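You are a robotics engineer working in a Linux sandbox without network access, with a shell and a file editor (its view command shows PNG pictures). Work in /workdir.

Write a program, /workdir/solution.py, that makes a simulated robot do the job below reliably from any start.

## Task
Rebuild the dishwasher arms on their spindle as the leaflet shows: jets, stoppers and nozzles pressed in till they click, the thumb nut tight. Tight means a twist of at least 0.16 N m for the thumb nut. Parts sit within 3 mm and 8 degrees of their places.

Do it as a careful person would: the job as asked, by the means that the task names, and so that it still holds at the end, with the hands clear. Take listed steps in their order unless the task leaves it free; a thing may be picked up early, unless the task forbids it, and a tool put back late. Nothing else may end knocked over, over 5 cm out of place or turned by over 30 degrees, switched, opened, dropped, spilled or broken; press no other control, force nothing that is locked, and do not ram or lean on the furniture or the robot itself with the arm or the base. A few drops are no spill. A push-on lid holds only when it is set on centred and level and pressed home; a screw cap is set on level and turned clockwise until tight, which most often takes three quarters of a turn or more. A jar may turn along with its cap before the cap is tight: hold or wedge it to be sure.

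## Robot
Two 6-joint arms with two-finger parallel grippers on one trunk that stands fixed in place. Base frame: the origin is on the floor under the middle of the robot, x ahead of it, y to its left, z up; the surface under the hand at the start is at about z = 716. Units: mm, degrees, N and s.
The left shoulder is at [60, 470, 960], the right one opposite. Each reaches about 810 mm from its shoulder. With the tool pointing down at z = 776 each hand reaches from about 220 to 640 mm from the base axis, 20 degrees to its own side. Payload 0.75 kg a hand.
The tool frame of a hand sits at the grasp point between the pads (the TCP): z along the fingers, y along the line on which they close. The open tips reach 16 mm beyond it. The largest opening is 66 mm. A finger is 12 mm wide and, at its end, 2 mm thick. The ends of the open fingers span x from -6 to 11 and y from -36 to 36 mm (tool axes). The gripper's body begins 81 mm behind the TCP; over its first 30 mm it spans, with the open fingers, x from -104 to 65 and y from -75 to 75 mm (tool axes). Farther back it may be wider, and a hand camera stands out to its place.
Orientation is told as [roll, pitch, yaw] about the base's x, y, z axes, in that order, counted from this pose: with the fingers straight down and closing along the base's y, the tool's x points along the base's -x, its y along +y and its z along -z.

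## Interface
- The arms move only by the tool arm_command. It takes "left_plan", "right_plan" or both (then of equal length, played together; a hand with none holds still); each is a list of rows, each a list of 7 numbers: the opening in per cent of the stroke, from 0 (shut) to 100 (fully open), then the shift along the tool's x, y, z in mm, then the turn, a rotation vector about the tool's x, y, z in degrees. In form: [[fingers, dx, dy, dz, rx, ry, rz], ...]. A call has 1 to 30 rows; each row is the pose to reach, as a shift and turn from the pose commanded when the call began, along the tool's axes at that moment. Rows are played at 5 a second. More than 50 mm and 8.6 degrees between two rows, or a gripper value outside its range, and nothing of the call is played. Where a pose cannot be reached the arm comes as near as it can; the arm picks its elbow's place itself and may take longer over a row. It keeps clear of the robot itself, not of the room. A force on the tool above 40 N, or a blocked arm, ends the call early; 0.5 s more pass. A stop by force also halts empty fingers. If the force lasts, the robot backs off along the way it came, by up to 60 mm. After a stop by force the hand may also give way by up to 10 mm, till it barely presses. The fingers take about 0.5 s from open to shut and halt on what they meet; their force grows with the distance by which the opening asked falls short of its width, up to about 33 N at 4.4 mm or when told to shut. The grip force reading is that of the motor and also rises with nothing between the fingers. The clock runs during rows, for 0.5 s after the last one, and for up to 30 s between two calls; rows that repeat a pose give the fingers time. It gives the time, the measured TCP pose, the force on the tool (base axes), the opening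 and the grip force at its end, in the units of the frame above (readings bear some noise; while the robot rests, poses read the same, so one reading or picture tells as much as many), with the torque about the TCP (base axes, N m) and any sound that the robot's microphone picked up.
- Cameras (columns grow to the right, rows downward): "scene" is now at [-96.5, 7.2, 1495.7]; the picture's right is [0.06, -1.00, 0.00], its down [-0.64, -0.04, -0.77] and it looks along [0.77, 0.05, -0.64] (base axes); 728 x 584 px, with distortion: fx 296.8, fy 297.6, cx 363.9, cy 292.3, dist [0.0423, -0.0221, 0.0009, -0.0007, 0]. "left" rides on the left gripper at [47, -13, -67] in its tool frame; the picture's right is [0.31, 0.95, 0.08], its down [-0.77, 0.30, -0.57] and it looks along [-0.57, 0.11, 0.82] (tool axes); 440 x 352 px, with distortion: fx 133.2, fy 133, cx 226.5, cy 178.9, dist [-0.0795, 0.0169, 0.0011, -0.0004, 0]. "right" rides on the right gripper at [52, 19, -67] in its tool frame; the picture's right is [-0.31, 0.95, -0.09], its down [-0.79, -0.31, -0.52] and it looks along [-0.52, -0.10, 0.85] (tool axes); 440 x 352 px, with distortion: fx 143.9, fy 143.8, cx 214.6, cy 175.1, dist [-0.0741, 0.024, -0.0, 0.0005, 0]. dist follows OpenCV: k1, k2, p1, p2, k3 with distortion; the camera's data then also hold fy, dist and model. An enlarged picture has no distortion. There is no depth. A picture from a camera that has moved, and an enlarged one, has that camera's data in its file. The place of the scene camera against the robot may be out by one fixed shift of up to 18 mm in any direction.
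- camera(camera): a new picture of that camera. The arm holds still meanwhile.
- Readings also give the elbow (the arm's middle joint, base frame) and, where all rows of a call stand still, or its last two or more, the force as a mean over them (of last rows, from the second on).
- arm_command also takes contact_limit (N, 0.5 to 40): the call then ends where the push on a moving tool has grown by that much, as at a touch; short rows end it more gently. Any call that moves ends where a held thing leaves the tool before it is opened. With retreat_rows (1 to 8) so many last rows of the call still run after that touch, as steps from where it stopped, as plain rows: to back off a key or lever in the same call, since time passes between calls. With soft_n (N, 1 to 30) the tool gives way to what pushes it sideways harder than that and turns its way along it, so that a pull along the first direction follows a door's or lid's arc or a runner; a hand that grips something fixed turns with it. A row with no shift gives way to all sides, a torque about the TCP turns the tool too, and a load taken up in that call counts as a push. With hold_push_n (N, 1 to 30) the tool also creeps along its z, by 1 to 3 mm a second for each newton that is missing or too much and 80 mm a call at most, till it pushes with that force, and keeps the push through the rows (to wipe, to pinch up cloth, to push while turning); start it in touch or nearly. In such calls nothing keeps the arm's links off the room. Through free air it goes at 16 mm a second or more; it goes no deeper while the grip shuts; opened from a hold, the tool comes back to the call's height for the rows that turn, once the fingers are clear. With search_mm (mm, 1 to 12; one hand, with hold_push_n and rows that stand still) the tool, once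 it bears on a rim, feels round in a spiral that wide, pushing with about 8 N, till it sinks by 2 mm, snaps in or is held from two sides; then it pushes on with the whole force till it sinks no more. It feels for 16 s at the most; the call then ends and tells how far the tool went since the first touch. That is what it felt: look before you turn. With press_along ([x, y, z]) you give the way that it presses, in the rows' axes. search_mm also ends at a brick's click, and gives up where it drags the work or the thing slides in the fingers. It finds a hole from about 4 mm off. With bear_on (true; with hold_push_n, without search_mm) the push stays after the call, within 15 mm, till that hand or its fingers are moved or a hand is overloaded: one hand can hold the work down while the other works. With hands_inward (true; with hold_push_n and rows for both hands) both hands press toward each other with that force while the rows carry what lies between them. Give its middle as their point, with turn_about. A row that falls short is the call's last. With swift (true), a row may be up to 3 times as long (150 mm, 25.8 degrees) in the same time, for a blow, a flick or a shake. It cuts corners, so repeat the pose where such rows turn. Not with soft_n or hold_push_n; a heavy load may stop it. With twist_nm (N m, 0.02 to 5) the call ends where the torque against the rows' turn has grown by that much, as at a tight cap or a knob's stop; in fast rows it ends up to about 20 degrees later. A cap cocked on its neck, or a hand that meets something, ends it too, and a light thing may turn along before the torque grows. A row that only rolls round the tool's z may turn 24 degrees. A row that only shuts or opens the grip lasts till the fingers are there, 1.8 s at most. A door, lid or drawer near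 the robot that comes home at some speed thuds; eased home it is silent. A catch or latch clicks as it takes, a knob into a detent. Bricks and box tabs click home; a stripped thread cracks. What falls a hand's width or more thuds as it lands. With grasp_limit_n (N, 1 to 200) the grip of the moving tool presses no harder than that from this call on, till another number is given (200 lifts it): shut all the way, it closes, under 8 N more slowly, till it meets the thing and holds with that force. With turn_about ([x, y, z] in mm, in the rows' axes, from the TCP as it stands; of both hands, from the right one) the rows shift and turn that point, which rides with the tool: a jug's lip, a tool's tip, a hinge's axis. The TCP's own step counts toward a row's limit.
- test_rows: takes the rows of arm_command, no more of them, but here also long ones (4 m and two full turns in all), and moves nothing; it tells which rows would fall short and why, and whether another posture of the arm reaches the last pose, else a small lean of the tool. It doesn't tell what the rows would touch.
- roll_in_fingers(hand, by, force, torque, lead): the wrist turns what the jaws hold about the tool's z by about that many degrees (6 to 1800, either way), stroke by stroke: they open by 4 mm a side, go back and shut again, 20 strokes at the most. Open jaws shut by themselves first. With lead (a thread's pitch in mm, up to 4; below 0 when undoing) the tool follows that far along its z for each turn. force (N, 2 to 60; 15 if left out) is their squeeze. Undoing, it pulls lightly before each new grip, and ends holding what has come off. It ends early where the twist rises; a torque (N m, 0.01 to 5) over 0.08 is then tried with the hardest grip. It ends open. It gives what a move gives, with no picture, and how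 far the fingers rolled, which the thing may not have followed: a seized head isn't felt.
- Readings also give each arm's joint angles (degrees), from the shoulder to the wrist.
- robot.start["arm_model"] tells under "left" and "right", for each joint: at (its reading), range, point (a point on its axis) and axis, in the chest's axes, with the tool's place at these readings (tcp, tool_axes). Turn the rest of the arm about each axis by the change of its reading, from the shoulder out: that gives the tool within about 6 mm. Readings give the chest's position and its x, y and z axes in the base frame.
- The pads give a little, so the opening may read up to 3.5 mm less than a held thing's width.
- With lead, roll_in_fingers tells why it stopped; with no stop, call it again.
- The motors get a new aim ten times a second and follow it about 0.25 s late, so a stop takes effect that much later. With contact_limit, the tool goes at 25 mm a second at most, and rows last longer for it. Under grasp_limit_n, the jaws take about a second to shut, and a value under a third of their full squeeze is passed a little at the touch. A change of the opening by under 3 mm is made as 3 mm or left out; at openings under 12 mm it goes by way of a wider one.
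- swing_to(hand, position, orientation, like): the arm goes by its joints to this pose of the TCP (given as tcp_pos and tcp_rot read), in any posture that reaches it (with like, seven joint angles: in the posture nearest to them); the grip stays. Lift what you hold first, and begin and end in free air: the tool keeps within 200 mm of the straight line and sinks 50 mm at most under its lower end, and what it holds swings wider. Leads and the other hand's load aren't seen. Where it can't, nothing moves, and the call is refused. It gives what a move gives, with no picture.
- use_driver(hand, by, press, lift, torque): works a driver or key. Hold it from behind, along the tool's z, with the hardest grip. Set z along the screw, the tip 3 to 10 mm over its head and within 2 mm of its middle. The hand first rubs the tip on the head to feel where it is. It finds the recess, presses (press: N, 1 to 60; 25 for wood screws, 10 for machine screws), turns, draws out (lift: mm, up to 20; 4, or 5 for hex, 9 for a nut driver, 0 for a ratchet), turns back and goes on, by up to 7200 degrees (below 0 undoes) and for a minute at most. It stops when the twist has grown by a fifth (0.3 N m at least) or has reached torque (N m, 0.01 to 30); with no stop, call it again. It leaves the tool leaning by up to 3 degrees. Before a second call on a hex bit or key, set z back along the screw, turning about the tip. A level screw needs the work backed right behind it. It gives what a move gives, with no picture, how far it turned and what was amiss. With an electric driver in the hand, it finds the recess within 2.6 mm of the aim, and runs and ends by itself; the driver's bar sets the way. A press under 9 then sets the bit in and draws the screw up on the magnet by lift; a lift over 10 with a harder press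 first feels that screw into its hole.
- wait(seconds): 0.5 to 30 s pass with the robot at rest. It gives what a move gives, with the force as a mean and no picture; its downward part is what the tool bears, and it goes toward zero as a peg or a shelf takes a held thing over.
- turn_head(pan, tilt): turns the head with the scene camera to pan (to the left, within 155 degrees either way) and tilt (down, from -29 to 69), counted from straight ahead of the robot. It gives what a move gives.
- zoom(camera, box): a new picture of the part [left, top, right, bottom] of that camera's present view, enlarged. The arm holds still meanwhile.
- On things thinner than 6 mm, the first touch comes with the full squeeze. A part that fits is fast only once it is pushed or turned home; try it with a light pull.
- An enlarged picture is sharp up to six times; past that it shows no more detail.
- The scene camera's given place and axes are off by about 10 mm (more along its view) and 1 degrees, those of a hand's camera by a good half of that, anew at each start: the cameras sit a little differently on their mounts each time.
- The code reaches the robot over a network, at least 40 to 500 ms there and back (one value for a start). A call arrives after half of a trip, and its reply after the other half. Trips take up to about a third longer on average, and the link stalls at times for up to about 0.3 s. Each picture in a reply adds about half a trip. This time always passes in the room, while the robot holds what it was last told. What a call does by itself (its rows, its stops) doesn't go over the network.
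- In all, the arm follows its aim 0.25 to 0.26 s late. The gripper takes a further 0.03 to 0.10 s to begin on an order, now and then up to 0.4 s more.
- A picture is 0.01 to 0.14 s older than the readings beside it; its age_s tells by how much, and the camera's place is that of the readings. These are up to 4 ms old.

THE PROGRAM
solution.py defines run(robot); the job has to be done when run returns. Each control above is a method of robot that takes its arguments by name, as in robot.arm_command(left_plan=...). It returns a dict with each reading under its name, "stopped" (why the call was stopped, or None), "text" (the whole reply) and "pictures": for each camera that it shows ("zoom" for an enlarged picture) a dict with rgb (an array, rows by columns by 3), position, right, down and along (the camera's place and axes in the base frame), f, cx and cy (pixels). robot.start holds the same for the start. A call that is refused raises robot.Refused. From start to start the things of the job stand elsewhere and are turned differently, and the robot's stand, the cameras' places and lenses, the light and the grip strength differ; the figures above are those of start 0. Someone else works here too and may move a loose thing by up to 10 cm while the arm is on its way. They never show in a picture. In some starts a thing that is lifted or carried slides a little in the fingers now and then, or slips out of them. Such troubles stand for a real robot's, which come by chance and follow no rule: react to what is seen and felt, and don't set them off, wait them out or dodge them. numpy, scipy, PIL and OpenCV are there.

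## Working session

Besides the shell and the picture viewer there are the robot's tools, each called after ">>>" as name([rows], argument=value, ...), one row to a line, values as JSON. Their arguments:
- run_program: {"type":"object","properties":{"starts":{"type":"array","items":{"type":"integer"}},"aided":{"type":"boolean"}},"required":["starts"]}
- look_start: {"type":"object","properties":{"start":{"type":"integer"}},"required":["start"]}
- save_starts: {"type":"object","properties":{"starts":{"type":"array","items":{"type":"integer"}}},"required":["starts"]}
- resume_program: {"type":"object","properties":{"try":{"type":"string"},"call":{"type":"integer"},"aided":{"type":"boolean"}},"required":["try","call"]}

Start 0 reads:
time_s: 0.0
left_tcp_pos: [287.9, 33.1, 1044.0]
left_tcp_rot: [0.7, 0.5, 0.0]
left_wrist_force: [-0.3, 2.2, -0.6]
left_ft_torque: [-0.07, -0.04, 0.04]
left_gripper_width: 66.0
left_gripper_force: 0.1
left_joint angles: [62.4, 29.7, 0.0, 50.2, 0.1, 100.9, 62.3]
left_elbow: [153.2, 291.7, 1191.0]
right_tcp_pos: [444.7, -396.9, 1037.9]
right_tcp_rot: [-0.3, 0.7, 0.0]
right_wrist_force: [-0.2, 0.4, -0.9]
right_ft_torque: [-0.03, 0.03, 0.02]
right_gripper_width: 66.0
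right_gripper_force: 0.0
right_joint angles: [10.8, 6.8, 0.0, 85.7, -0.1, 88.3, 10.8]
right_elbow: [153.1, -452.0, 1251.2]
chest position: [0.0, -0.0, 959.9]
chest axes: [[1.0, -0.0004, 0.0], [0.0004, 1.0, 0.0], [0.0, 0.0, 1.0]]
head pan, tilt: [3.7, 39.6]
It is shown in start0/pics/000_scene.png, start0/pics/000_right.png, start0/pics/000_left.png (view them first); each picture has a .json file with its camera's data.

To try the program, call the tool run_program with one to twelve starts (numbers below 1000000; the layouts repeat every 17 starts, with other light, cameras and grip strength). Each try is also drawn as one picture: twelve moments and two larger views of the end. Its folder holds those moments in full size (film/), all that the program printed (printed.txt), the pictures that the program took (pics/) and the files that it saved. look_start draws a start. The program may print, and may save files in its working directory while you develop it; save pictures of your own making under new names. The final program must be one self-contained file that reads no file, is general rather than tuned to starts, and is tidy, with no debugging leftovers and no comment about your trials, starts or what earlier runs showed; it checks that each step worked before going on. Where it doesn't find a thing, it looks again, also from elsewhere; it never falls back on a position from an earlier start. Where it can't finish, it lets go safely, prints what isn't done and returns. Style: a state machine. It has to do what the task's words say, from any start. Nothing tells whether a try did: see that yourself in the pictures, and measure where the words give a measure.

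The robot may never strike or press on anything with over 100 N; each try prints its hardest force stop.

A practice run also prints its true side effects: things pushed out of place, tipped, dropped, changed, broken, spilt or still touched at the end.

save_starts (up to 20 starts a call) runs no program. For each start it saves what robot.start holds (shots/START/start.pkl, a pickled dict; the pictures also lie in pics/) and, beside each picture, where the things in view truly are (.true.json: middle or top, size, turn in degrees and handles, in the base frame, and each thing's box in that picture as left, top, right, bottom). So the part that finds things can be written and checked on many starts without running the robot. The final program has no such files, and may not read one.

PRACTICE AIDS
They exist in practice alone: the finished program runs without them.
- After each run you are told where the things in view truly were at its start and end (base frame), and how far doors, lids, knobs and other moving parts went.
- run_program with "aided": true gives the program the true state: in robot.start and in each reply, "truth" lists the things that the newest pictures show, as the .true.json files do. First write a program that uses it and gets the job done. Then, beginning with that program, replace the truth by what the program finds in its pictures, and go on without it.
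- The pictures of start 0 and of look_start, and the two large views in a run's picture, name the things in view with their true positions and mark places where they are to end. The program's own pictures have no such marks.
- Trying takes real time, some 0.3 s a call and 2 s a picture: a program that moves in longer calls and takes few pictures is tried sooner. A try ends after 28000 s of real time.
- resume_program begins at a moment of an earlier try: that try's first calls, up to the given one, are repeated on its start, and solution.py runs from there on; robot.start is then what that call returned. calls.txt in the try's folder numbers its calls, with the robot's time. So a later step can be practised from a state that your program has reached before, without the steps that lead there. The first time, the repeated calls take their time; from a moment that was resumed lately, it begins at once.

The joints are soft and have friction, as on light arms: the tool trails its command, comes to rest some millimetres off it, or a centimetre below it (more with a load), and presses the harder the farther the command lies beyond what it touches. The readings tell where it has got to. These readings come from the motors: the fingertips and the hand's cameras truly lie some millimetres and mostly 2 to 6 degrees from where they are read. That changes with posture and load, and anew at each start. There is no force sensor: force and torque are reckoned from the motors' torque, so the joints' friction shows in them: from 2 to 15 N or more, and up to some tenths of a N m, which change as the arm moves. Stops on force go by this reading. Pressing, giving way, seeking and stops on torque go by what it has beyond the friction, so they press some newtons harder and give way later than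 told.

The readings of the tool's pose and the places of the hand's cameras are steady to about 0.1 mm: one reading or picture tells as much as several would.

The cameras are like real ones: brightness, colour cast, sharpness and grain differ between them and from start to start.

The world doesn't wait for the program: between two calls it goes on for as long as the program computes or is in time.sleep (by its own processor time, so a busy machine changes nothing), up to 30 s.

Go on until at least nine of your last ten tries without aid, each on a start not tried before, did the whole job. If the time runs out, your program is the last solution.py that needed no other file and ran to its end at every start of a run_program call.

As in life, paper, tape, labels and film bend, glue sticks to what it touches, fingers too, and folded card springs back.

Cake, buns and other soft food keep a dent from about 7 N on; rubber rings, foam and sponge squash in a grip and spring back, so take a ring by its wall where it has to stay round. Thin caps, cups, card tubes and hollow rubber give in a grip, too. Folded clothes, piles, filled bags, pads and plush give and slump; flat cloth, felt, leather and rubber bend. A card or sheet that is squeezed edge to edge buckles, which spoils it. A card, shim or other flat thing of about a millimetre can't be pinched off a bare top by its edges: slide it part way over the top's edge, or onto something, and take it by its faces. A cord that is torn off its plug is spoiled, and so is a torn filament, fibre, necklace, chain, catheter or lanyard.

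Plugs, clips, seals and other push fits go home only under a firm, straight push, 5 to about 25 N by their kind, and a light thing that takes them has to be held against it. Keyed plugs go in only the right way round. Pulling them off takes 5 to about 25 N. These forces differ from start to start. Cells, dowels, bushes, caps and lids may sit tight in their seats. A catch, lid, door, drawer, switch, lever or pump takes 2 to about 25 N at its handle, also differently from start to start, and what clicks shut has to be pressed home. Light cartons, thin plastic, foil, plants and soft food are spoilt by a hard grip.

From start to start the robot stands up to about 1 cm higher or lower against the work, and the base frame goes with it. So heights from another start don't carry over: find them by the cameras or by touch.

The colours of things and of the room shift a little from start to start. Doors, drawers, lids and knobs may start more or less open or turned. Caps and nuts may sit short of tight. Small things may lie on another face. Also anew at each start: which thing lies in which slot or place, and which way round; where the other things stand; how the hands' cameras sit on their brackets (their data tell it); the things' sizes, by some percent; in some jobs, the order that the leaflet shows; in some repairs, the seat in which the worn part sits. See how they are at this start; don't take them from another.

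```bash
cd /workdir; ls -laR . | head -50; cat start0/pics/*.json; nproc; free -g; python3 -c "import cv2, numpy, scipy; print(cv2.__version__, numpy.__version__, scipy.__version__)"
```

```text
.:
total 16
drwxr-xr-x  4 agent agent 4096 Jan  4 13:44 .
drwxr-xr-x 22 root  root  4096 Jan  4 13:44 ..
drwxr-xr-x  2 agent agent 4096 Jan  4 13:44 pics
drwxr-xr-x  3 agent agent 4096 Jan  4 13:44 start0

./pics:
total 8
drwxr-xr-x 2 agent agent 4096 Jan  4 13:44 .
drwxr-xr-x 4 agent agent 4096 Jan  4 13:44 ..

./start0:
total 12
drwxr-xr-x 3 agent agent 4096 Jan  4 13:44 .
drwxr-xr-x 4 agent agent 4096 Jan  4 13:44 ..
drwxr-xr-x 2 agent agent 4096 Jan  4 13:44 pics

./start0/pics:
total 1028
drwxr-xr-x 2 agent agent   4096 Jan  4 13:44 .
drwxr-xr-x 3 agent agent   4096 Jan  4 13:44 ..
-rw-r--r-- 1 agent agent    274 Jan  1  1970 000_left.json
-rw-r--r-- 1 agent agent 248493 Jan  1  1970 000_left.png
-rw-r--r-- 1 agent agent    270 Jan  1  1970 000_right.json
-rw-r--r-- 1 agent agent 230722 Jan  1  1970 000_right.png
-rw-r--r-- 1 agent agent    272 Jan  1  1970 000_scene.json
-rw-r--r-- 1 agent agent 545325 Jan  1  1970 000_scene.png
{"position": [241.3, 19.1, 1109.3], "right": [-0.3061, 0.9494, -0.0702], "down": [0.7708, 0.2904, 0.5671], "along": [0.5588, 0.1195, -0.8206], "f": 133.2, "cx": 226.5, "cy": 178.9, "fy": 133.0, "dist": [-0.0795, 0.0169, 0.0011, -0.0004, 0], "model": "radial", "age_s": 0.12}{"position": [392.6, -376.7, 1105.7], "right": [0.316, 0.9455, 0.078], "down": [0.8002, -0.3098, 0.5135], "along": [0.5097, -0.0999, -0.8546], "f": 143.9, "cx": 214.6, "cy": 175.1, "fy": 143.8, "dist": [-0.0741, 0.024, -0.0, 0.0005, 0], "model": "radial", "age_s": 0.12}{"position": [-96.5, 7.2, 1495.7], "right": [0.0644, -0.9979, 0.0], "down": [-0.6364, -0.041, -0.7703], "along":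 [0.7687, 0.0496, -0.6377], "f": 296.8, "cx": 363.9, "cy": 292.3, "fy": 297.6, "dist": [0.0423, -0.0221, 0.0009, -0.0007, 0], "model": "radial", "age_s": 0.101}2
               total        used        free      shared  buff/cache   available
Mem:               3           0           3           0           0           3
Swap:              0           0           0
4.12.0 2.3.5 1.16.1
```

View /workdir/start0/pics/000_scene.png

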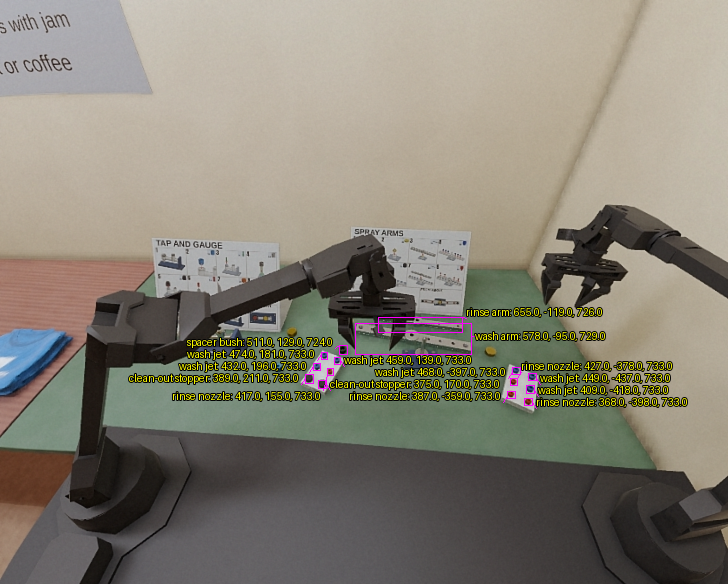

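View /workdir/start0/pics/000_right.png

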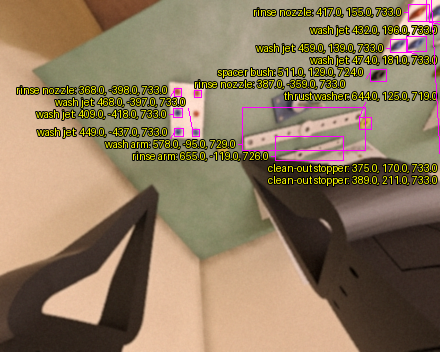

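View /workdir/start0/pics/000_left.png

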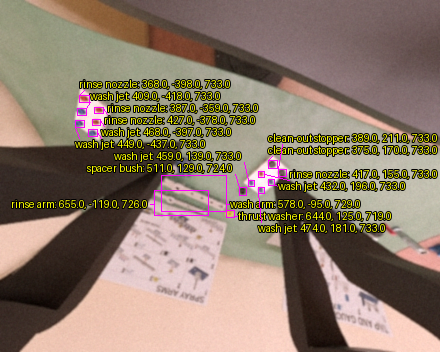

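>>> save_starts(starts=[0,1,2,3,4,5,6,7,8,9,10,11,12,13,14,15,16])

```text
shots/0: start.pkl, pics/000_scene.true.json, pics/000_right.true.json, pics/000_left.true.json
shots/1: start.pkl, pics/000_scene.true.json, pics/000_right.true.json, pics/000_left.true.json
shots/2: start.pkl, pics/000_scene.true.json, pics/000_right.true.json, pics/000_left.true.json
shots/3: start.pkl, pics/000_scene.true.json, pics/000_right.true.json, pics/000_left.true.json
shots/4: start.pkl, pics/000_scene.true.json, pics/000_right.true.json, pics/000_left.true.json
shots/5: start.pkl, pics/000_scene.true.json, pics/000_right.true.json, pics/000_left.true.json
shots/6: start.pkl, pics/000_scene.true.json, pics/000_right.true.json, pics/000_left.true.json
shots/7: start.pkl, pics/000_scene.true.json, pics/000_right.true.json, pics/000_left.true.json
shots/8: start.pkl, pics/000_scene.true.json, pics/000_right.true.json, pics/000_left.true.json
shots/9: start.pkl, pics/000_scene.true.json, pics/000_right.true.json, pics/000_left.true.json
shots/10: start.pkl, pics/000_scene.true.json, pics/000_right.true.json, pics/000_left.true.json
shots/11: start.pkl, pics/000_scene.true.json, pics/000_right.true.json, pics/000_left.true.json
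shots/12: start.pkl, pics/000_scene.true.json, pics/000_right.true.json, pics/000_left.true.json
shots/13: start.pkl, pics/000_scene.true.json, pics/000_right.true.json, pics/000_left.true.json
shots/14: start.pkl, pics/000_scene.true.json, pics/000_right.true.json, pics/000_left.true.json
shots/15: start.pkl, pics/000_scene.true.json, pics/000_right.true.json, pics/000_left.true.json
shots/16: start.pkl, pics/000_scene.true.json, pics/000_right.true.json, pics/000_left.true.json
```

>>> look_start(start=1)

```text
time_s: 0.0
left_tcp_pos: [330.4, 128.7, 1055.0]
left_tcp_rot: [0.5, 0.4, -0.1]
left_wrist_force: [0.2, 0.6, 0.1]
left_ft_torque: [-0.03, -0.02, -0.02]
left_gripper_width: 66.1
left_gripper_force: 0.0
left_joint angles: [51.6, 15.7, 0.0, 70.2, 0.1, 94.8, 51.4]
left_elbow: [146.0, 362.0, 1233.0]
right_tcp_pos: [271.3, -102.7, 1060.1]
right_tcp_rot: [-0.7, 0.4, 0.0]
right_wrist_force: [-0.2, 0.1, 0.2]
right_ft_torque: [0.03, 0.0, 0.04]
right_gripper_width: 66.1
right_gripper_force: 0.1
right_joint angles: [60.1, 13.4, 0.0, 72.5, 0.0, 95.0, 60.0]
right_elbow: [123.9, -360.1, 1238.0]
chest position: [0.0, -0.1, 959.8]
chest axes: [[1.0, 0.0, 0.0], [0.0, 1.0, 0.0], [0.0, 0.0, 1.0]]
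head pan, tilt: [-9.6, 42.5]
pictures: runs/002_start1/pics/000_scene.png, runs/002_start1/pics/000_right.png, runs/002_start1/pics/000_left.png
```

```bash
cd /workdir; python3 -c "
import json
for c in ['scene','left','right']:
    d=json.load(open(f'shots/0/pics/000_{c}.true.json'))
    print(c, type(d))
    if isinstance(d,dict):
        for k,v in d.items():
            if isinstance(v,list):
                print(k)
                for e in v: print('  ',e)
            else: print(k,v)
    else:
        for e in d: print('  ',e)
"; python3 -c "
import pickle
d=pickle.load(open('shots/0/start.pkl','rb'))
for k,v in d.items():
    if k=='pictures':
        for c,p in v.items(): print(c,{a:(b.shape if hasattr(b,'shape') and a=='rgb' else b) for a,b in p.items()})
    else: print(k,repr(v))
"; ls -R runs shots/0
```

```text
scene <class 'dict'>
time_s 0.0
things
   {'name': 'thrust washer', 'centre': [644.0, 125.0, 719.0], 'size': [34.0, 34.0, 6.0], 'yaw': -57.0, 'tilt': 0, 'foot_top_z': [716.0, 722.0]}
   {'name': 'wash arm', 'centre': [578.0, -95.0, 729.0], 'size': [380.0, 48.0, 26.0], 'yaw': -99.0, 'tilt': 0, 'foot_top_z': [716.0, 742.0], 'box': [355, 323, 471, 354]}
   {'name': 'spacer bush', 'centre': [511.0, 129.0, 724.0], 'size': [24.0, 24.0, 16.0], 'yaw': -75.0, 'tilt': 0, 'foot_top_z': [716.0, 732.0], 'box': [339, 345, 347, 354]}
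   {'name': 'rinse arm', 'centre': [655.0, -119.0, 726.0], 'size': [310.0, 36.0, 20.0], 'yaw': -96.0, 'tilt': 0, 'foot_top_z': [716.0, 736.0], 'box': [378, 317, 462, 332]}
   {'name': 'wash jet', 'centre': [449.0, -437.0, 733.0], 'size': [18.0, 18.0, 22.0], 'yaw': -52.0, 'tilt': 0, 'foot_top_z': [722.0, 744.0], 'box': [528, 373, 536, 380]}
   {'name': 'wash jet', 'centre': [468.0, -397.0, 733.0], 'size': [18.0, 18.0, 22.0], 'yaw': 75.0, 'tilt': 0, 'foot_top_z': [722.0, 744.0], 'box': [512, 367, 520, 374]}
   {'name': 'wash jet', 'centre': [409.0, -418.0, 733.0], 'size': [18.0, 18.0, 22.0], 'yaw': 62.0, 'tilt': 0, 'foot_top_z': [722.0, 744.0], 'box': [526, 385, 534, 393]}
   {'name': 'wash jet', 'centre': [432.0, 196.0, 733.0], 'size': [18.0, 18.0, 22.0], 'yaw': -122.0, 'tilt': 0, 'foot_top_z': [722.0, 744.0], 'box': [313, 363, 320, 370]}
   {'name': 'wash jet', 'centre': [459.0, 139.0, 733.0], 'size': [18.0, 18.0, 22.0], 'yaw': -38.0, 'tilt': 0, 'foot_top_z': [722.0, 744.0], 'box': [334, 357, 340, 364]}
   {'name': 'wash jet', 'centre': [474.0, 181.0, 733.0], 'size': [18.0, 18.0, 22.0], 'yaw': -157.0, 'tilt': 0, 'foot_top_z': [722.0, 744.0], 'box': [321, 352, 327, 359]}
   {'name': 'clean-out stopper', 'centre': [375.0, 170.0, 733.0], 'size': [23.0, 23.0, 22.0], 'yaw': 126.0, 'tilt': 0, 'foot_top_z': [722.0, 744.0], 'box': [318, 380, 326, 388]}
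   {'name': 'clean-out stopper', 'centre': [389.0, 211.0, 733.0], 'size': [23.0, 23.0, 22.0], 'yaw': -65.0, 'tilt': 0, 'foot_top_z': [722.0, 744.0], 'box': [305, 374, 313, 383]}
   {'name': 'rinse nozzle', 'centre': [368.0, -398.0, 733.0], 'size': [15.0, 15.0, 22.0], 'yaw': 20.0, 'tilt': 0, 'foot_top_z': [722.0, 744.0], 'box': [524, 398, 532, 405]}
   {'name': 'rinse nozzle', 'centre': [387.0, -359.0, 733.0], 'size': [15.0, 15.0, 22.0], 'yaw': -50.0, 'tilt': 0, 'foot_top_z': [722.0, 744.0], 'box': [507, 391, 515, 398]}
   {'name': 'rinse nozzle', 'centre': [417.0, 155.0, 733.0], 'size': [15.0, 15.0, 22.0], 'yaw': -90.0, 'tilt': 0, 'foot_top_z': [722.0, 744.0], 'box': [327, 368, 333, 375]}
   {'name': 'rinse nozzle', 'centre': [427.0, -378.0, 733.0], 'size': [15.0, 15.0, 22.0], 'yaw': -61.0, 'tilt': 0, 'foot_top_z': [722.0, 744.0], 'box': [510, 378, 517, 385]}
left <class 'dict'>
time_s 0.0
things
   {'name': 'thrust washer', 'centre': [644.0, 125.0, 719.0], 'size': [34.0, 34.0, 6.0], 'yaw': -57.0, 'tilt': 0, 'foot_top_z': [716.0, 722.0], 'box': [226, 210, 234, 217]}
   {'name': 'wash arm', 'centre': [578.0, -95.0, 729.0], 'size': [380.0, 48.0, 26.0], 'yaw': -99.0, 'tilt': 0, 'foot_top_z': [716.0, 742.0], 'box': [161, 175, 226, 211]}
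   {'name': 'spacer bush', 'centre': [511.0, 129.0, 724.0], 'size': [24.0, 24.0, 16.0], 'yaw': -75.0, 'tilt': 0, 'foot_top_z': [716.0, 732.0], 'box': [239, 187, 246, 195]}
   {'name': 'rinse arm', 'centre': [655.0, -119.0, 726.0], 'size': [310.0, 36.0, 20.0], 'yaw': -96.0, 'tilt': 0, 'foot_top_z': [716.0, 736.0], 'box': [154, 190, 208, 215]}
   {'name': 'wash jet', 'centre': [449.0, -437.0, 733.0], 'size': [18.0, 18.0, 22.0], 'yaw': -52.0, 'tilt': 0, 'foot_top_z': [722.0, 744.0], 'box': [75, 120, 84, 127]}
   {'name': 'wash jet', 'centre': [468.0, -397.0, 733.0], 'size': [18.0, 18.0, 22.0], 'yaw': 75.0, 'tilt': 0, 'foot_top_z': [722.0, 744.0], 'box': [88, 129, 97, 136]}
   {'name': 'wash jet', 'centre': [409.0, -418.0, 733.0], 'size': [18.0, 18.0, 22.0], 'yaw': 62.0, 'tilt': 0, 'foot_top_z': [722.0, 744.0], 'box': [77, 108, 86, 115]}
   {'name': 'wash jet', 'centre': [432.0, 196.0, 733.0], 'size': [18.0, 18.0, 22.0], 'yaw': -122.0, 'tilt': 0, 'foot_top_z': [722.0, 744.0], 'box': [268, 179, 274, 185]}
   {'name': 'wash jet', 'centre': [459.0, 139.0, 733.0], 'size': [18.0, 18.0, 22.0], 'yaw': -38.0, 'tilt': 0, 'foot_top_z': [722.0, 744.0], 'box': [248, 180, 254, 186]}
   {'name': 'wash jet', 'centre': [474.0, 181.0, 733.0], 'size': [18.0, 18.0, 22.0], 'yaw': -157.0, 'tilt': 0, 'foot_top_z': [722.0, 744.0], 'box': [258, 187, 264, 193]}
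   {'name': 'clean-out stopper', 'centre': [375.0, 170.0, 733.0], 'size': [23.0, 23.0, 22.0], 'yaw': 126.0, 'tilt': 0, 'foot_top_z': [722.0, 744.0], 'box': [268, 160, 277, 168]}
   {'name': 'clean-out stopper', 'centre': [389.0, 211.0, 733.0], 'size': [23.0, 23.0, 22.0], 'yaw': -65.0, 'tilt': 0, 'foot_top_z': [722.0, 744.0], 'box': [278, 169, 286, 176]}
   {'name': 'rinse nozzle', 'centre': [368.0, -398.0, 733.0], 'size': [15.0, 15.0, 22.0], 'yaw': 20.0, 'tilt': 0, 'foot_top_z': [722.0, 744.0], 'box': [79, 95, 89, 102]}
   {'name': 'rinse nozzle', 'centre': [387.0, -359.0, 733.0], 'size': [15.0, 15.0, 22.0], 'yaw': -50.0, 'tilt': 0, 'foot_top_z': [722.0, 744.0], 'box': [94, 107, 103, 113]}
   {'name': 'rinse nozzle', 'centre': [417.0, 155.0, 733.0], 'size': [15.0, 15.0, 22.0], 'yaw': -90.0, 'tilt': 0, 'foot_top_z': [722.0, 744.0], 'box': [258, 171, 264, 177]}
   {'name': 'rinse nozzle', 'centre': [427.0, -378.0, 733.0], 'size': [15.0, 15.0, 22.0], 'yaw': -61.0, 'tilt': 0, 'foot_top_z': [722.0, 744.0], 'box': [92, 119, 100, 125]}
right <class 'dict'>
time_s 0.0
things
   {'name': 'thrust washer', 'centre': [644.0, 125.0, 719.0], 'size': [34.0, 34.0, 6.0], 'yaw': -57.0, 'tilt': 0, 'foot_top_z': [716.0, 722.0], 'box': [359, 117, 371, 129]}
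   {'name': 'wash arm', 'centre': [578.0, -95.0, 729.0], 'size': [380.0, 48.0, 26.0], 'yaw': -99.0, 'tilt': 0, 'foot_top_z': [716.0, 742.0], 'box': [242, 107, 365, 150]}
   {'name': 'spacer bush', 'centre': [511.0, 129.0, 724.0], 'size': [24.0, 24.0, 16.0], 'yaw': -75.0, 'tilt': 0, 'foot_top_z': [716.0, 732.0], 'box': [370, 69, 386, 81]}
   {'name': 'rinse arm', 'centre': [655.0, -119.0, 726.0], 'size': [310.0, 36.0, 20.0], 'yaw': -96.0, 'tilt': 0, 'foot_top_z': [716.0, 736.0], 'box': [275, 136, 343, 160]}
   {'name': 'wash jet', 'centre': [449.0, -437.0, 733.0], 'size': [18.0, 18.0, 22.0], 'yaw': -52.0, 'tilt': 0, 'foot_top_z': [722.0, 744.0], 'box': [174, 128, 183, 136]}
   {'name': 'wash jet', 'centre': [468.0, -397.0, 733.0], 'size': [18.0, 18.0, 22.0], 'yaw': 75.0, 'tilt': 0, 'foot_top_z': [722.0, 744.0], 'box': [192, 129, 199, 136]}
   {'name': 'wash jet', 'centre': [409.0, -418.0, 733.0], 'size': [18.0, 18.0, 22.0], 'yaw': 62.0, 'tilt': 0, 'foot_top_z': [722.0, 744.0], 'box': [173, 108, 182, 117]}
   {'name': 'wash jet', 'centre': [432.0, 196.0, 733.0], 'size': [18.0, 18.0, 22.0], 'yaw': -122.0, 'tilt': 0, 'foot_top_z': [722.0, 744.0], 'box': [426, -2, 454, 21]}
   {'name': 'wash jet', 'centre': [459.0, 139.0, 733.0], 'size': [18.0, 18.0, 22.0], 'yaw': -38.0, 'tilt': 0, 'foot_top_z': [722.0, 744.0], 'box': [390, 39, 407, 52]}
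   {'name': 'wash jet', 'centre': [474.0, 181.0, 733.0], 'size': [18.0, 18.0, 22.0], 'yaw': -157.0, 'tilt': 0, 'foot_top_z': [722.0, 744.0], 'box': [406, 36, 426, 51]}
   {'name': 'clean-out stopper', 'centre': [375.0, 170.0, 733.0], 'size': [23.0, 23.0, 22.0], 'yaw': 126.0, 'tilt': 0, 'foot_top_z': [722.0, 744.0], 'box': [430, -55, 471, -15]}
   {'name': 'clean-out stopper', 'centre': [389.0, 211.0, 733.0], 'size': [23.0, 23.0, 22.0], 'yaw': -65.0, 'tilt': 0, 'foot_top_z': [722.0, 744.0], 'box': [455, -62, 504, -20]}
   {'name': 'rinse nozzle', 'centre': [368.0, -398.0, 733.0], 'size': [15.0, 15.0, 22.0], 'yaw': 20.0, 'tilt': 0, 'foot_top_z': [722.0, 744.0], 'box': [174, 88, 181, 96]}
   {'name': 'rinse nozzle', 'centre': [387.0, -359.0, 733.0], 'size': [15.0, 15.0, 22.0], 'yaw': -50.0, 'tilt': 0, 'foot_top_z': [722.0, 744.0], 'box': [194, 90, 201, 97]}
   {'name': 'rinse nozzle', 'centre': [417.0, 155.0, 733.0], 'size': [15.0, 15.0, 22.0], 'yaw': -90.0, 'tilt': 0, 'foot_top_z': [722.0, 744.0], 'box': [408, 4, 429, 21]}
   {'name': 'rinse nozzle', 'centre': [427.0, -378.0, 733.0], 'size': [15.0, 15.0, 22.0], 'yaw': -61.0, 'tilt': 0, 'foot_top_z': [722.0, 744.0]}
stopped None
text 'time_s: 0.0\nleft_tcp_pos: [287.9, 33.1, 1044.0]\nleft_tcp_rot: [0.7, 0.5, 0.0]\nleft_wrist_force: [-0.3, 2.2, -0.6]\nleft_ft_torque: [-0.07, -0.04, 0.04]\nleft_gripper_width: 66.0\nleft_gripper_force: 0.1\nleft_joint angles: [62.4, 29.7, 0.0, 50.2, 0.1, 100.9, 62.3]\nleft_elbow: [153.2, 291.7, 1191.0]\nright_tcp_pos: [444.7, -396.9, 1037.9]\nright_tcp_rot: [-0.3, 0.7, 0.0]\nright_wrist_force: [-0.2, 0.4, -0.9]\nright_ft_torque: [-0.03, 0.03, 0.02]\nright_gripper_width: 66.0\nright_gripper_force: 0.0\nright_joint angles: [10.8, 6.8, 0.0, 85.7, -0.1, 88.3, 10.8]\nright_elbow: [153.1, -452.0, 1251.2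]\nchest position: [0.0, -0.0, 959.9]\nchest axes: [[1.0, -0.0004, 0.0], [0.0004, 1.0, 0.0], [0.0, 0.0, 1.0]]\nhead pan, tilt: [3.7, 39.6]'
time_s 0.0
left_tcp_pos [287.9, 33.1, 1044.0]
left_tcp_rot [0.7, 0.5, 0.0]
left_wrist_force [-0.3, 2.2, -0.6]
left_ft_torque [-0.07, -0.04, 0.04]
left_gripper_width 66.0
left_gripper_force 0.1
left_joint angles [62.4, 29.7, 0.0, 50.2, 0.1, 100.9, 62.3]
left_elbow [153.2, 291.7, 1191.0]
right_tcp_pos [444.7, -396.9, 1037.9]
right_tcp_rot [-0.3, 0.7, 0.0]
right_wrist_force [-0.2, 0.4, -0.9]
right_ft_torque [-0.03, 0.03, 0.02]
right_gripper_width 66.0
right_gripper_force 0.0
right_joint angles [10.8, 6.8, 0.0, 85.7, -0.1, 88.3, 10.8]
right_elbow [153.1, -452.0, 1251.2]
chest position [0.0, -0.0, 959.9]
chest axes [[1.0, -0.0004, 0.0], [0.0004, 1.0, 0.0], [0.0, 0.0, 1.0]]
head pan, tilt [3.7, 39.6]
scene {'position': array([ -96.5,    7.2, 1495.7]), 'right': array([ 0.0644, -0.9979,  0.    ]), 'down': array([-0.6364, -0.041 , -0.7703]), 'along': array([ 0.7687,  0.0496, -0.6377]), 'f': 296.8, 'cx': 363.9, 'cy': 292.3, 'fy': 297.6, 'dist': array([ 0.0423, -0.0221,  0.0009, -0.0007,  0.    ]), 'model': 'radial', 'age_s': 0.101, 'rgb': (584, 728, 3)}
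right {'position': array([ 392.6, -376.7, 1105.7]), 'right': array([0.316 , 0.9455, 0.078 ]), 'down': array([ 0.8002, -0.3098,  0.5135]), 'along': array([ 0.5097, -0.0999, -0.8546]), 'f': 143.9, 'cx': 214.6, 'cy': 175.1, 'fy': 143.8, 'dist': array([-0.0741,  0.024 , -0.    ,  0.0005,  0.    ]), 'model': 'radial', 'age_s': 0.12, 'rgb': (352, 440, 3)}
left {'position': array([ 241.3,   19.1, 1109.3]), 'right': array([-0.3061,  0.9494, -0.0702]), 'down': array([0.7708, 0.2904, 0.5671]), 'along': array([ 0.5588,  0.1195, -0.8206]), 'f': 133.2, 'cx': 226.5, 'cy': 178.9, 'fy': 133.0, 'dist': array([-0.0795,  0.0169,  0.0011, -0.0004,  0.    ]), 'model': 'radial', 'age_s': 0.12, 'rgb': (352, 440, 3)}
arm_model {'left': {'at': [62.38, 29.7, 0.0, 50.21, 0.13, 100.95, 62.34], 'range': [[-175.0, 175.0], [-104.0, 70.0], [0.0, 0.0], [2.0, 178.0], [-175.0, 175.0], [-105.0, 126.0], [-175.0, 175.0]], 'point': [[60.0, 470.0, -48.0], [60.0, 470.0, 0.0], [60.0, 470.0, 0.0], [152.9, 292.4, 231.1], [244.2, 118.0, 266.1], [289.8, 30.7, 283.6], [288.9, 32.0, 178.9]], 'axis': [[0.0, 0.0, -1.0], [0.8861, 0.4635, 0.0], [0.0, 0.0, 0.0], [0.8861, 0.4635, 0.0], [-0.4564, 0.8724, -0.1752], [0.8863, 0.4632, -0.0023], [0.009, -0.0122, 0.9999]], 'slides': [False, False, False, False, False, False, False], 'tcp': [288.1, 33.2, 83.9], 'tool_axes': [[-1.0, 0.0004, 0.0082], [0.0005, 0.9999, 0.0122], [-0.0082, 0.0122, -0.9999]]}, 'right': {'at': [10.85, 6.82, 0.0, 85.69, -0.12, 88.28, 10.77], 'range': [[-175.0, 175.0], [-104.0, 70.0], [0.0, 0.0], [2.0, 178.0], [-175.0, 175.0], [-105.0, 126.0], [-175.0, 175.0]], 'point': [[60.0, -470.0, -48.1], [60.0, -470.0, 0.0], [60.0, -470.0, 0.0], [153.0, -452.2, 290.8], [349.3, -414.6, 282.1], [447.4, -395.8, 277.7], [446.0, -396.3, 173.0]], 'axis': [[0.0, 0.0, 1.0], [-0.1882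, 0.9821, 0.0], [0.0, 0.0, 0.0], [-0.1882, 0.9821, 0.0], [0.9812, 0.188, -0.0437], [-0.1883, 0.9821, -0.0021], [-0.0131, -0.0047, -0.9999]], 'slides': [False, False, False, False, False, False, False], 'tcp': [444.9, -396.7, 78.0], 'tool_axes': [[-0.9999, -0.0006, 0.0123], [-0.0007, 1.0, -0.0047], [-0.0123, -0.0047, -0.9999]]}}
runs:
002_start1

runs/002_start1:
pics

runs/002_start1/pics:
000_left.json
000_left.png
000_right.json
000_right.png
000_scene.json
000_scene.png

shots/0:
pics
start.pkl

shots/0/pics:
000_left.json
000_left.png
000_left.true.json
000_right.json
000_right.png
000_right.true.json
000_scene.json
000_scene.png
000_scene.true.json
```

View /workdir/runs/002_start1/pics/000_scene.png

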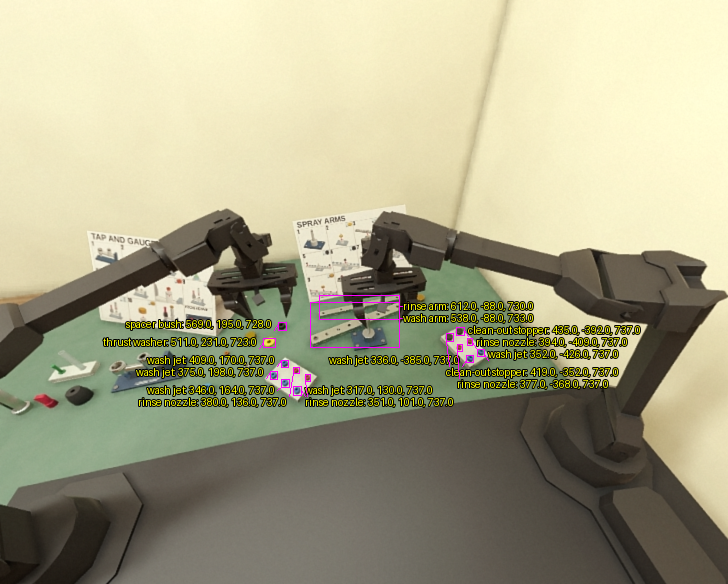

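```bash
cd /workdir; cat > solution.py <<'EOF'
import numpy as np, pickle
from PIL import Image
def run(robot):
    s=robot.start
    r=robot.swing_to(hand='left',position=[300,480,1050],orientation=[0,0,0])
    print(r['text'])
    r=robot.swing_to(hand='right',position=[250,-560,1050],orientation=[0,0,0])
    print(r['text'])
    r=robot.camera(camera='scene')
    print(r['text'], list(r.keys()))
    for t in r.get('truth',[]): print(t)
    for box in ([345,222,475,326],[350,225,415,275],[408,225,473,275],[350,270,415,320],[408,270,473,320],[350,300,475,400],[275,310,375,400],[470,330,570,420]):
        r=robot.zoom(camera='scene',box=box)
        p=r['pictures']['zoom']
        print(r['text'],{k:(v.shape if k=='rgb' else v) for k,v in p.items()})
    r=robot.zoom(camera='left',box=[180,130,280,210])
    p=r['pictures']['zoom']
    print(r['text'],{k:(v.shape if k=='rgb' else v) for k,v in p.items()})
    r=robot.arm_command(left_plan=[[50,0,0,10,0,0,0]])
    print(r['text'], list(r.keys()), list(r['pictures']))
EOF
python3 - <<'EOF'
from PIL import Image
import numpy as np
ims=[Image.open(f'/workdir/shots/{i}/pics/000_scene.png').crop((100,170,680,470)) for i in range(17)]
W,H=ims[0].size
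M=Image.new('RGB',(W*3,H*6))
for i,im in enumerate(ims): M.paste(im,((i%3)*W,(i//3)*H))
M.save('/workdir/pics/all.png')
EOF
```

```text
(no output)
```

>>> run_program(starts=[0], aided=true)

```text
start 0: the program ran to its end; ended at 6 s after 13 calls; force stops 0; side effects: none; picture: runs/003_start0/film.png
truly, at the start (base frame, mm): thrust washer middle [644.0, 125.0, 719.0], turned -57.0 degrees; wash arm middle [578.0, -95.0, 729.0], turned -99.0 degrees; spacer bush middle [511.0, 129.0, 724.0], turned -75.0 degrees; rinse arm middle [655.0, -119.0, 726.0], turned -96.0 degrees; wash jet middle [449.0, -437.0, 733.0], turned -52.0 degrees; wash jet middle [468.0, -397.0, 733.0], turned 75.0 degrees; wash jet middle [409.0, -418.0, 733.0], turned 62.0 degrees; wash jet middle [432.0, 196.0, 733.0], turned -122.0 degrees; wash jet middle [459.0, 139.0, 733.0], turned -38.0 degrees; wash jet middle [474.0, 181.0, 733.0], turned -157.0 degrees; clean-out stopper middle [375.0, 170.0, 733.0], turned 126.0 degrees; clean-out stopper middle [389.0, 211.0, 733.0], turned -65.0 degrees; rinse nozzle middle [368.0, -398.0, 733.0], turned 20.0 degrees; rinse nozzle middle [387.0, -359.0, 733.0], turned -50.0 degrees; rinse nozzle middle [417.0, 155.0, 733.0], turned -90.0 degrees; rinse nozzle middle [427.0, -378.0, 733.0], turned -61.0 degrees
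truly, at the end (base frame, mm): thrust washer middle [644.0, 125.0, 719.0], turned -57.0 degrees; wash arm middle [578.0, -95.0, 729.0], turned -99.0 degrees; spacer bush middle [511.0, 129.0, 724.0], turned -75.0 degrees; rinse arm middle [655.0, -119.0, 726.0], turned -96.0 degrees; wash jet middle [449.0, -437.0, 733.0], turned -52.0 degrees; wash jet middle [468.0, -397.0, 733.0], turned 75.0 degrees; wash jet middle [409.0, -418.0, 733.0], turned 62.0 degrees; wash jet middle [432.0, 196.0, 733.0], turned -122.0 degrees; wash jet middle [459.0, 139.0, 733.0], turned -38.0 degrees; wash jet middle [474.0, 181.0, 733.0], turned -157.0 degrees; clean-out stopper middle [375.0, 170.0, 733.0], turned 126.0 degrees; clean-out stopper middle [389.0, 211.0, 733.0], turned -65.0 degrees; rinse nozzle middle [368.0, -398.0, 733.0], turned 20.0 degrees; rinse nozzle middle [387.0, -359.0, 733.0], turned -50.0 degrees; rinse nozzle middle [417.0, 155.0, 733.0], turned -90.0 degrees; rinse nozzle middle [427.0, -378.0, 733.0], turned -61.0 degrees
260.2, 'age_s': 0.119, 'rgb': (581, 728, 3)}
5.85 times; it has an f, cx and cy of its own {'position': array([ -96.5,    7.2, 1495.7]), 'right': array([ 0.0647, -0.9979,  0.    ]), 'down': array([-0.6364, -0.0413, -0.7703]), 'along': array([ 0.7687,  0.0498, -0.6377]), 'f': 1736.8, 'cx': 80.9, 'cy': -44.2, 'age_s': 0.096, 'rgb': (581, 728, 3)}
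6.52 times; it has an f, cx and cy of its own {'position': array([ -96.5,    7.2, 1495.7]), 'right': array([ 0.0647, -0.9979,  0.    ]), 'down': array([-0.6364, -0.0413, -0.7703]), 'along': array([ 0.7687,  0.0498, -0.6377]), 'f': 1934.2, 'cx': 616.1, 'cy': -114.6, 'age_s': 0.093, 'rgb': (581, 728, 3)}
6.54 times; it has an f, cx and cy of its own {'position': array([ -96.5,    7.2, 1495.7]), 'right': array([ 0.0647, -0.9979,  0.    ]), 'down': array([-0.6364, -0.0413, -0.7703]), 'along': array([ 0.7687,  0.0498, -0.6377]), 'f': 1939.9, 'cx': -643.3, 'cy': -241.7, 'age_s': 0.103, 'rgb': (581, 728, 3)}
4.28 times; it has an f, cx and cy of its own {'position': array([ 256.4,  466.6, 1111. ]), 'right': array([-0.3083,  0.9481, -0.078 ]), 'down': array([0.7792, 0.2988, 0.5511]), 'along': array([ 0.5457,  0.1091, -0.8308]), 'f': 570.7, 'cx': 204.0, 'cy': 215.2, 'age_s': 0.119, 'rgb': (351, 440, 3)}
time_s: 5.5
left_tcp_pos: [301.2, 479.9, 1035.4]
left_tcp_rot: [0.0, 1.2, 0.0]
left_wrist_force: [11.9, 1.5, 5.8]
left_ft_torque: [-0.06, 0.28, -0.01]
left_gripper_width: 33.0
left_gripper_force: 0.1
left_joint angles: [-2.3, -21.3, 0.0, 116.2, 0.0, 86.3, -2.4]
left_elbow: [7.1, 468.0, 1260.8]
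right_tcp_pos: [252.9, -560.8, 1046.3]
right_tcp_rot: [0.2, 0.8, 0.2]
right_wrist_force: [10.3, -2.4, 4.5]
right_ft_torque: [-0.25, -0.3, -0.02]
right_gripper_width: 66.0
right_gripper_force: 0.1
right_joint angles: [-25.1, -27.2, 0.0, 118.7, -0.2, 89.3, -25.3]
right_elbow: [-15.9, -434.0, 1254.1]
left joints allow a turn about the tool's z of: [170.0, -170.0]
chest position: [0.0, -0.0, 959.9]
chest axes: [[1.0, 0.0, 0.0], [0.0, 1.0, 0.0], [0.0, 0.0, 1.0]]
head pan, tilt: [3.7, 39.6] ['stopped', 'text', 'time_s', 'left_tcp_pos', 'left_tcp_rot', 'left_wrist_force', 'left_ft_torque', 'left_gripper_width', 'left_gripper_force', 'left_joint angles', 'left_elbow', 'right_tcp_pos', 'right_tcp_rot', 'right_wrist_force', 'right_ft_torque', 'right_gripper_width', 'right_gripper_force', 'right_joint angles', 'right_elbow', "left joints allow a turn about the tool's z of", 'chest position', 'chest axes', 'head pan, tilt', 'truth', 'pictures'] []
```

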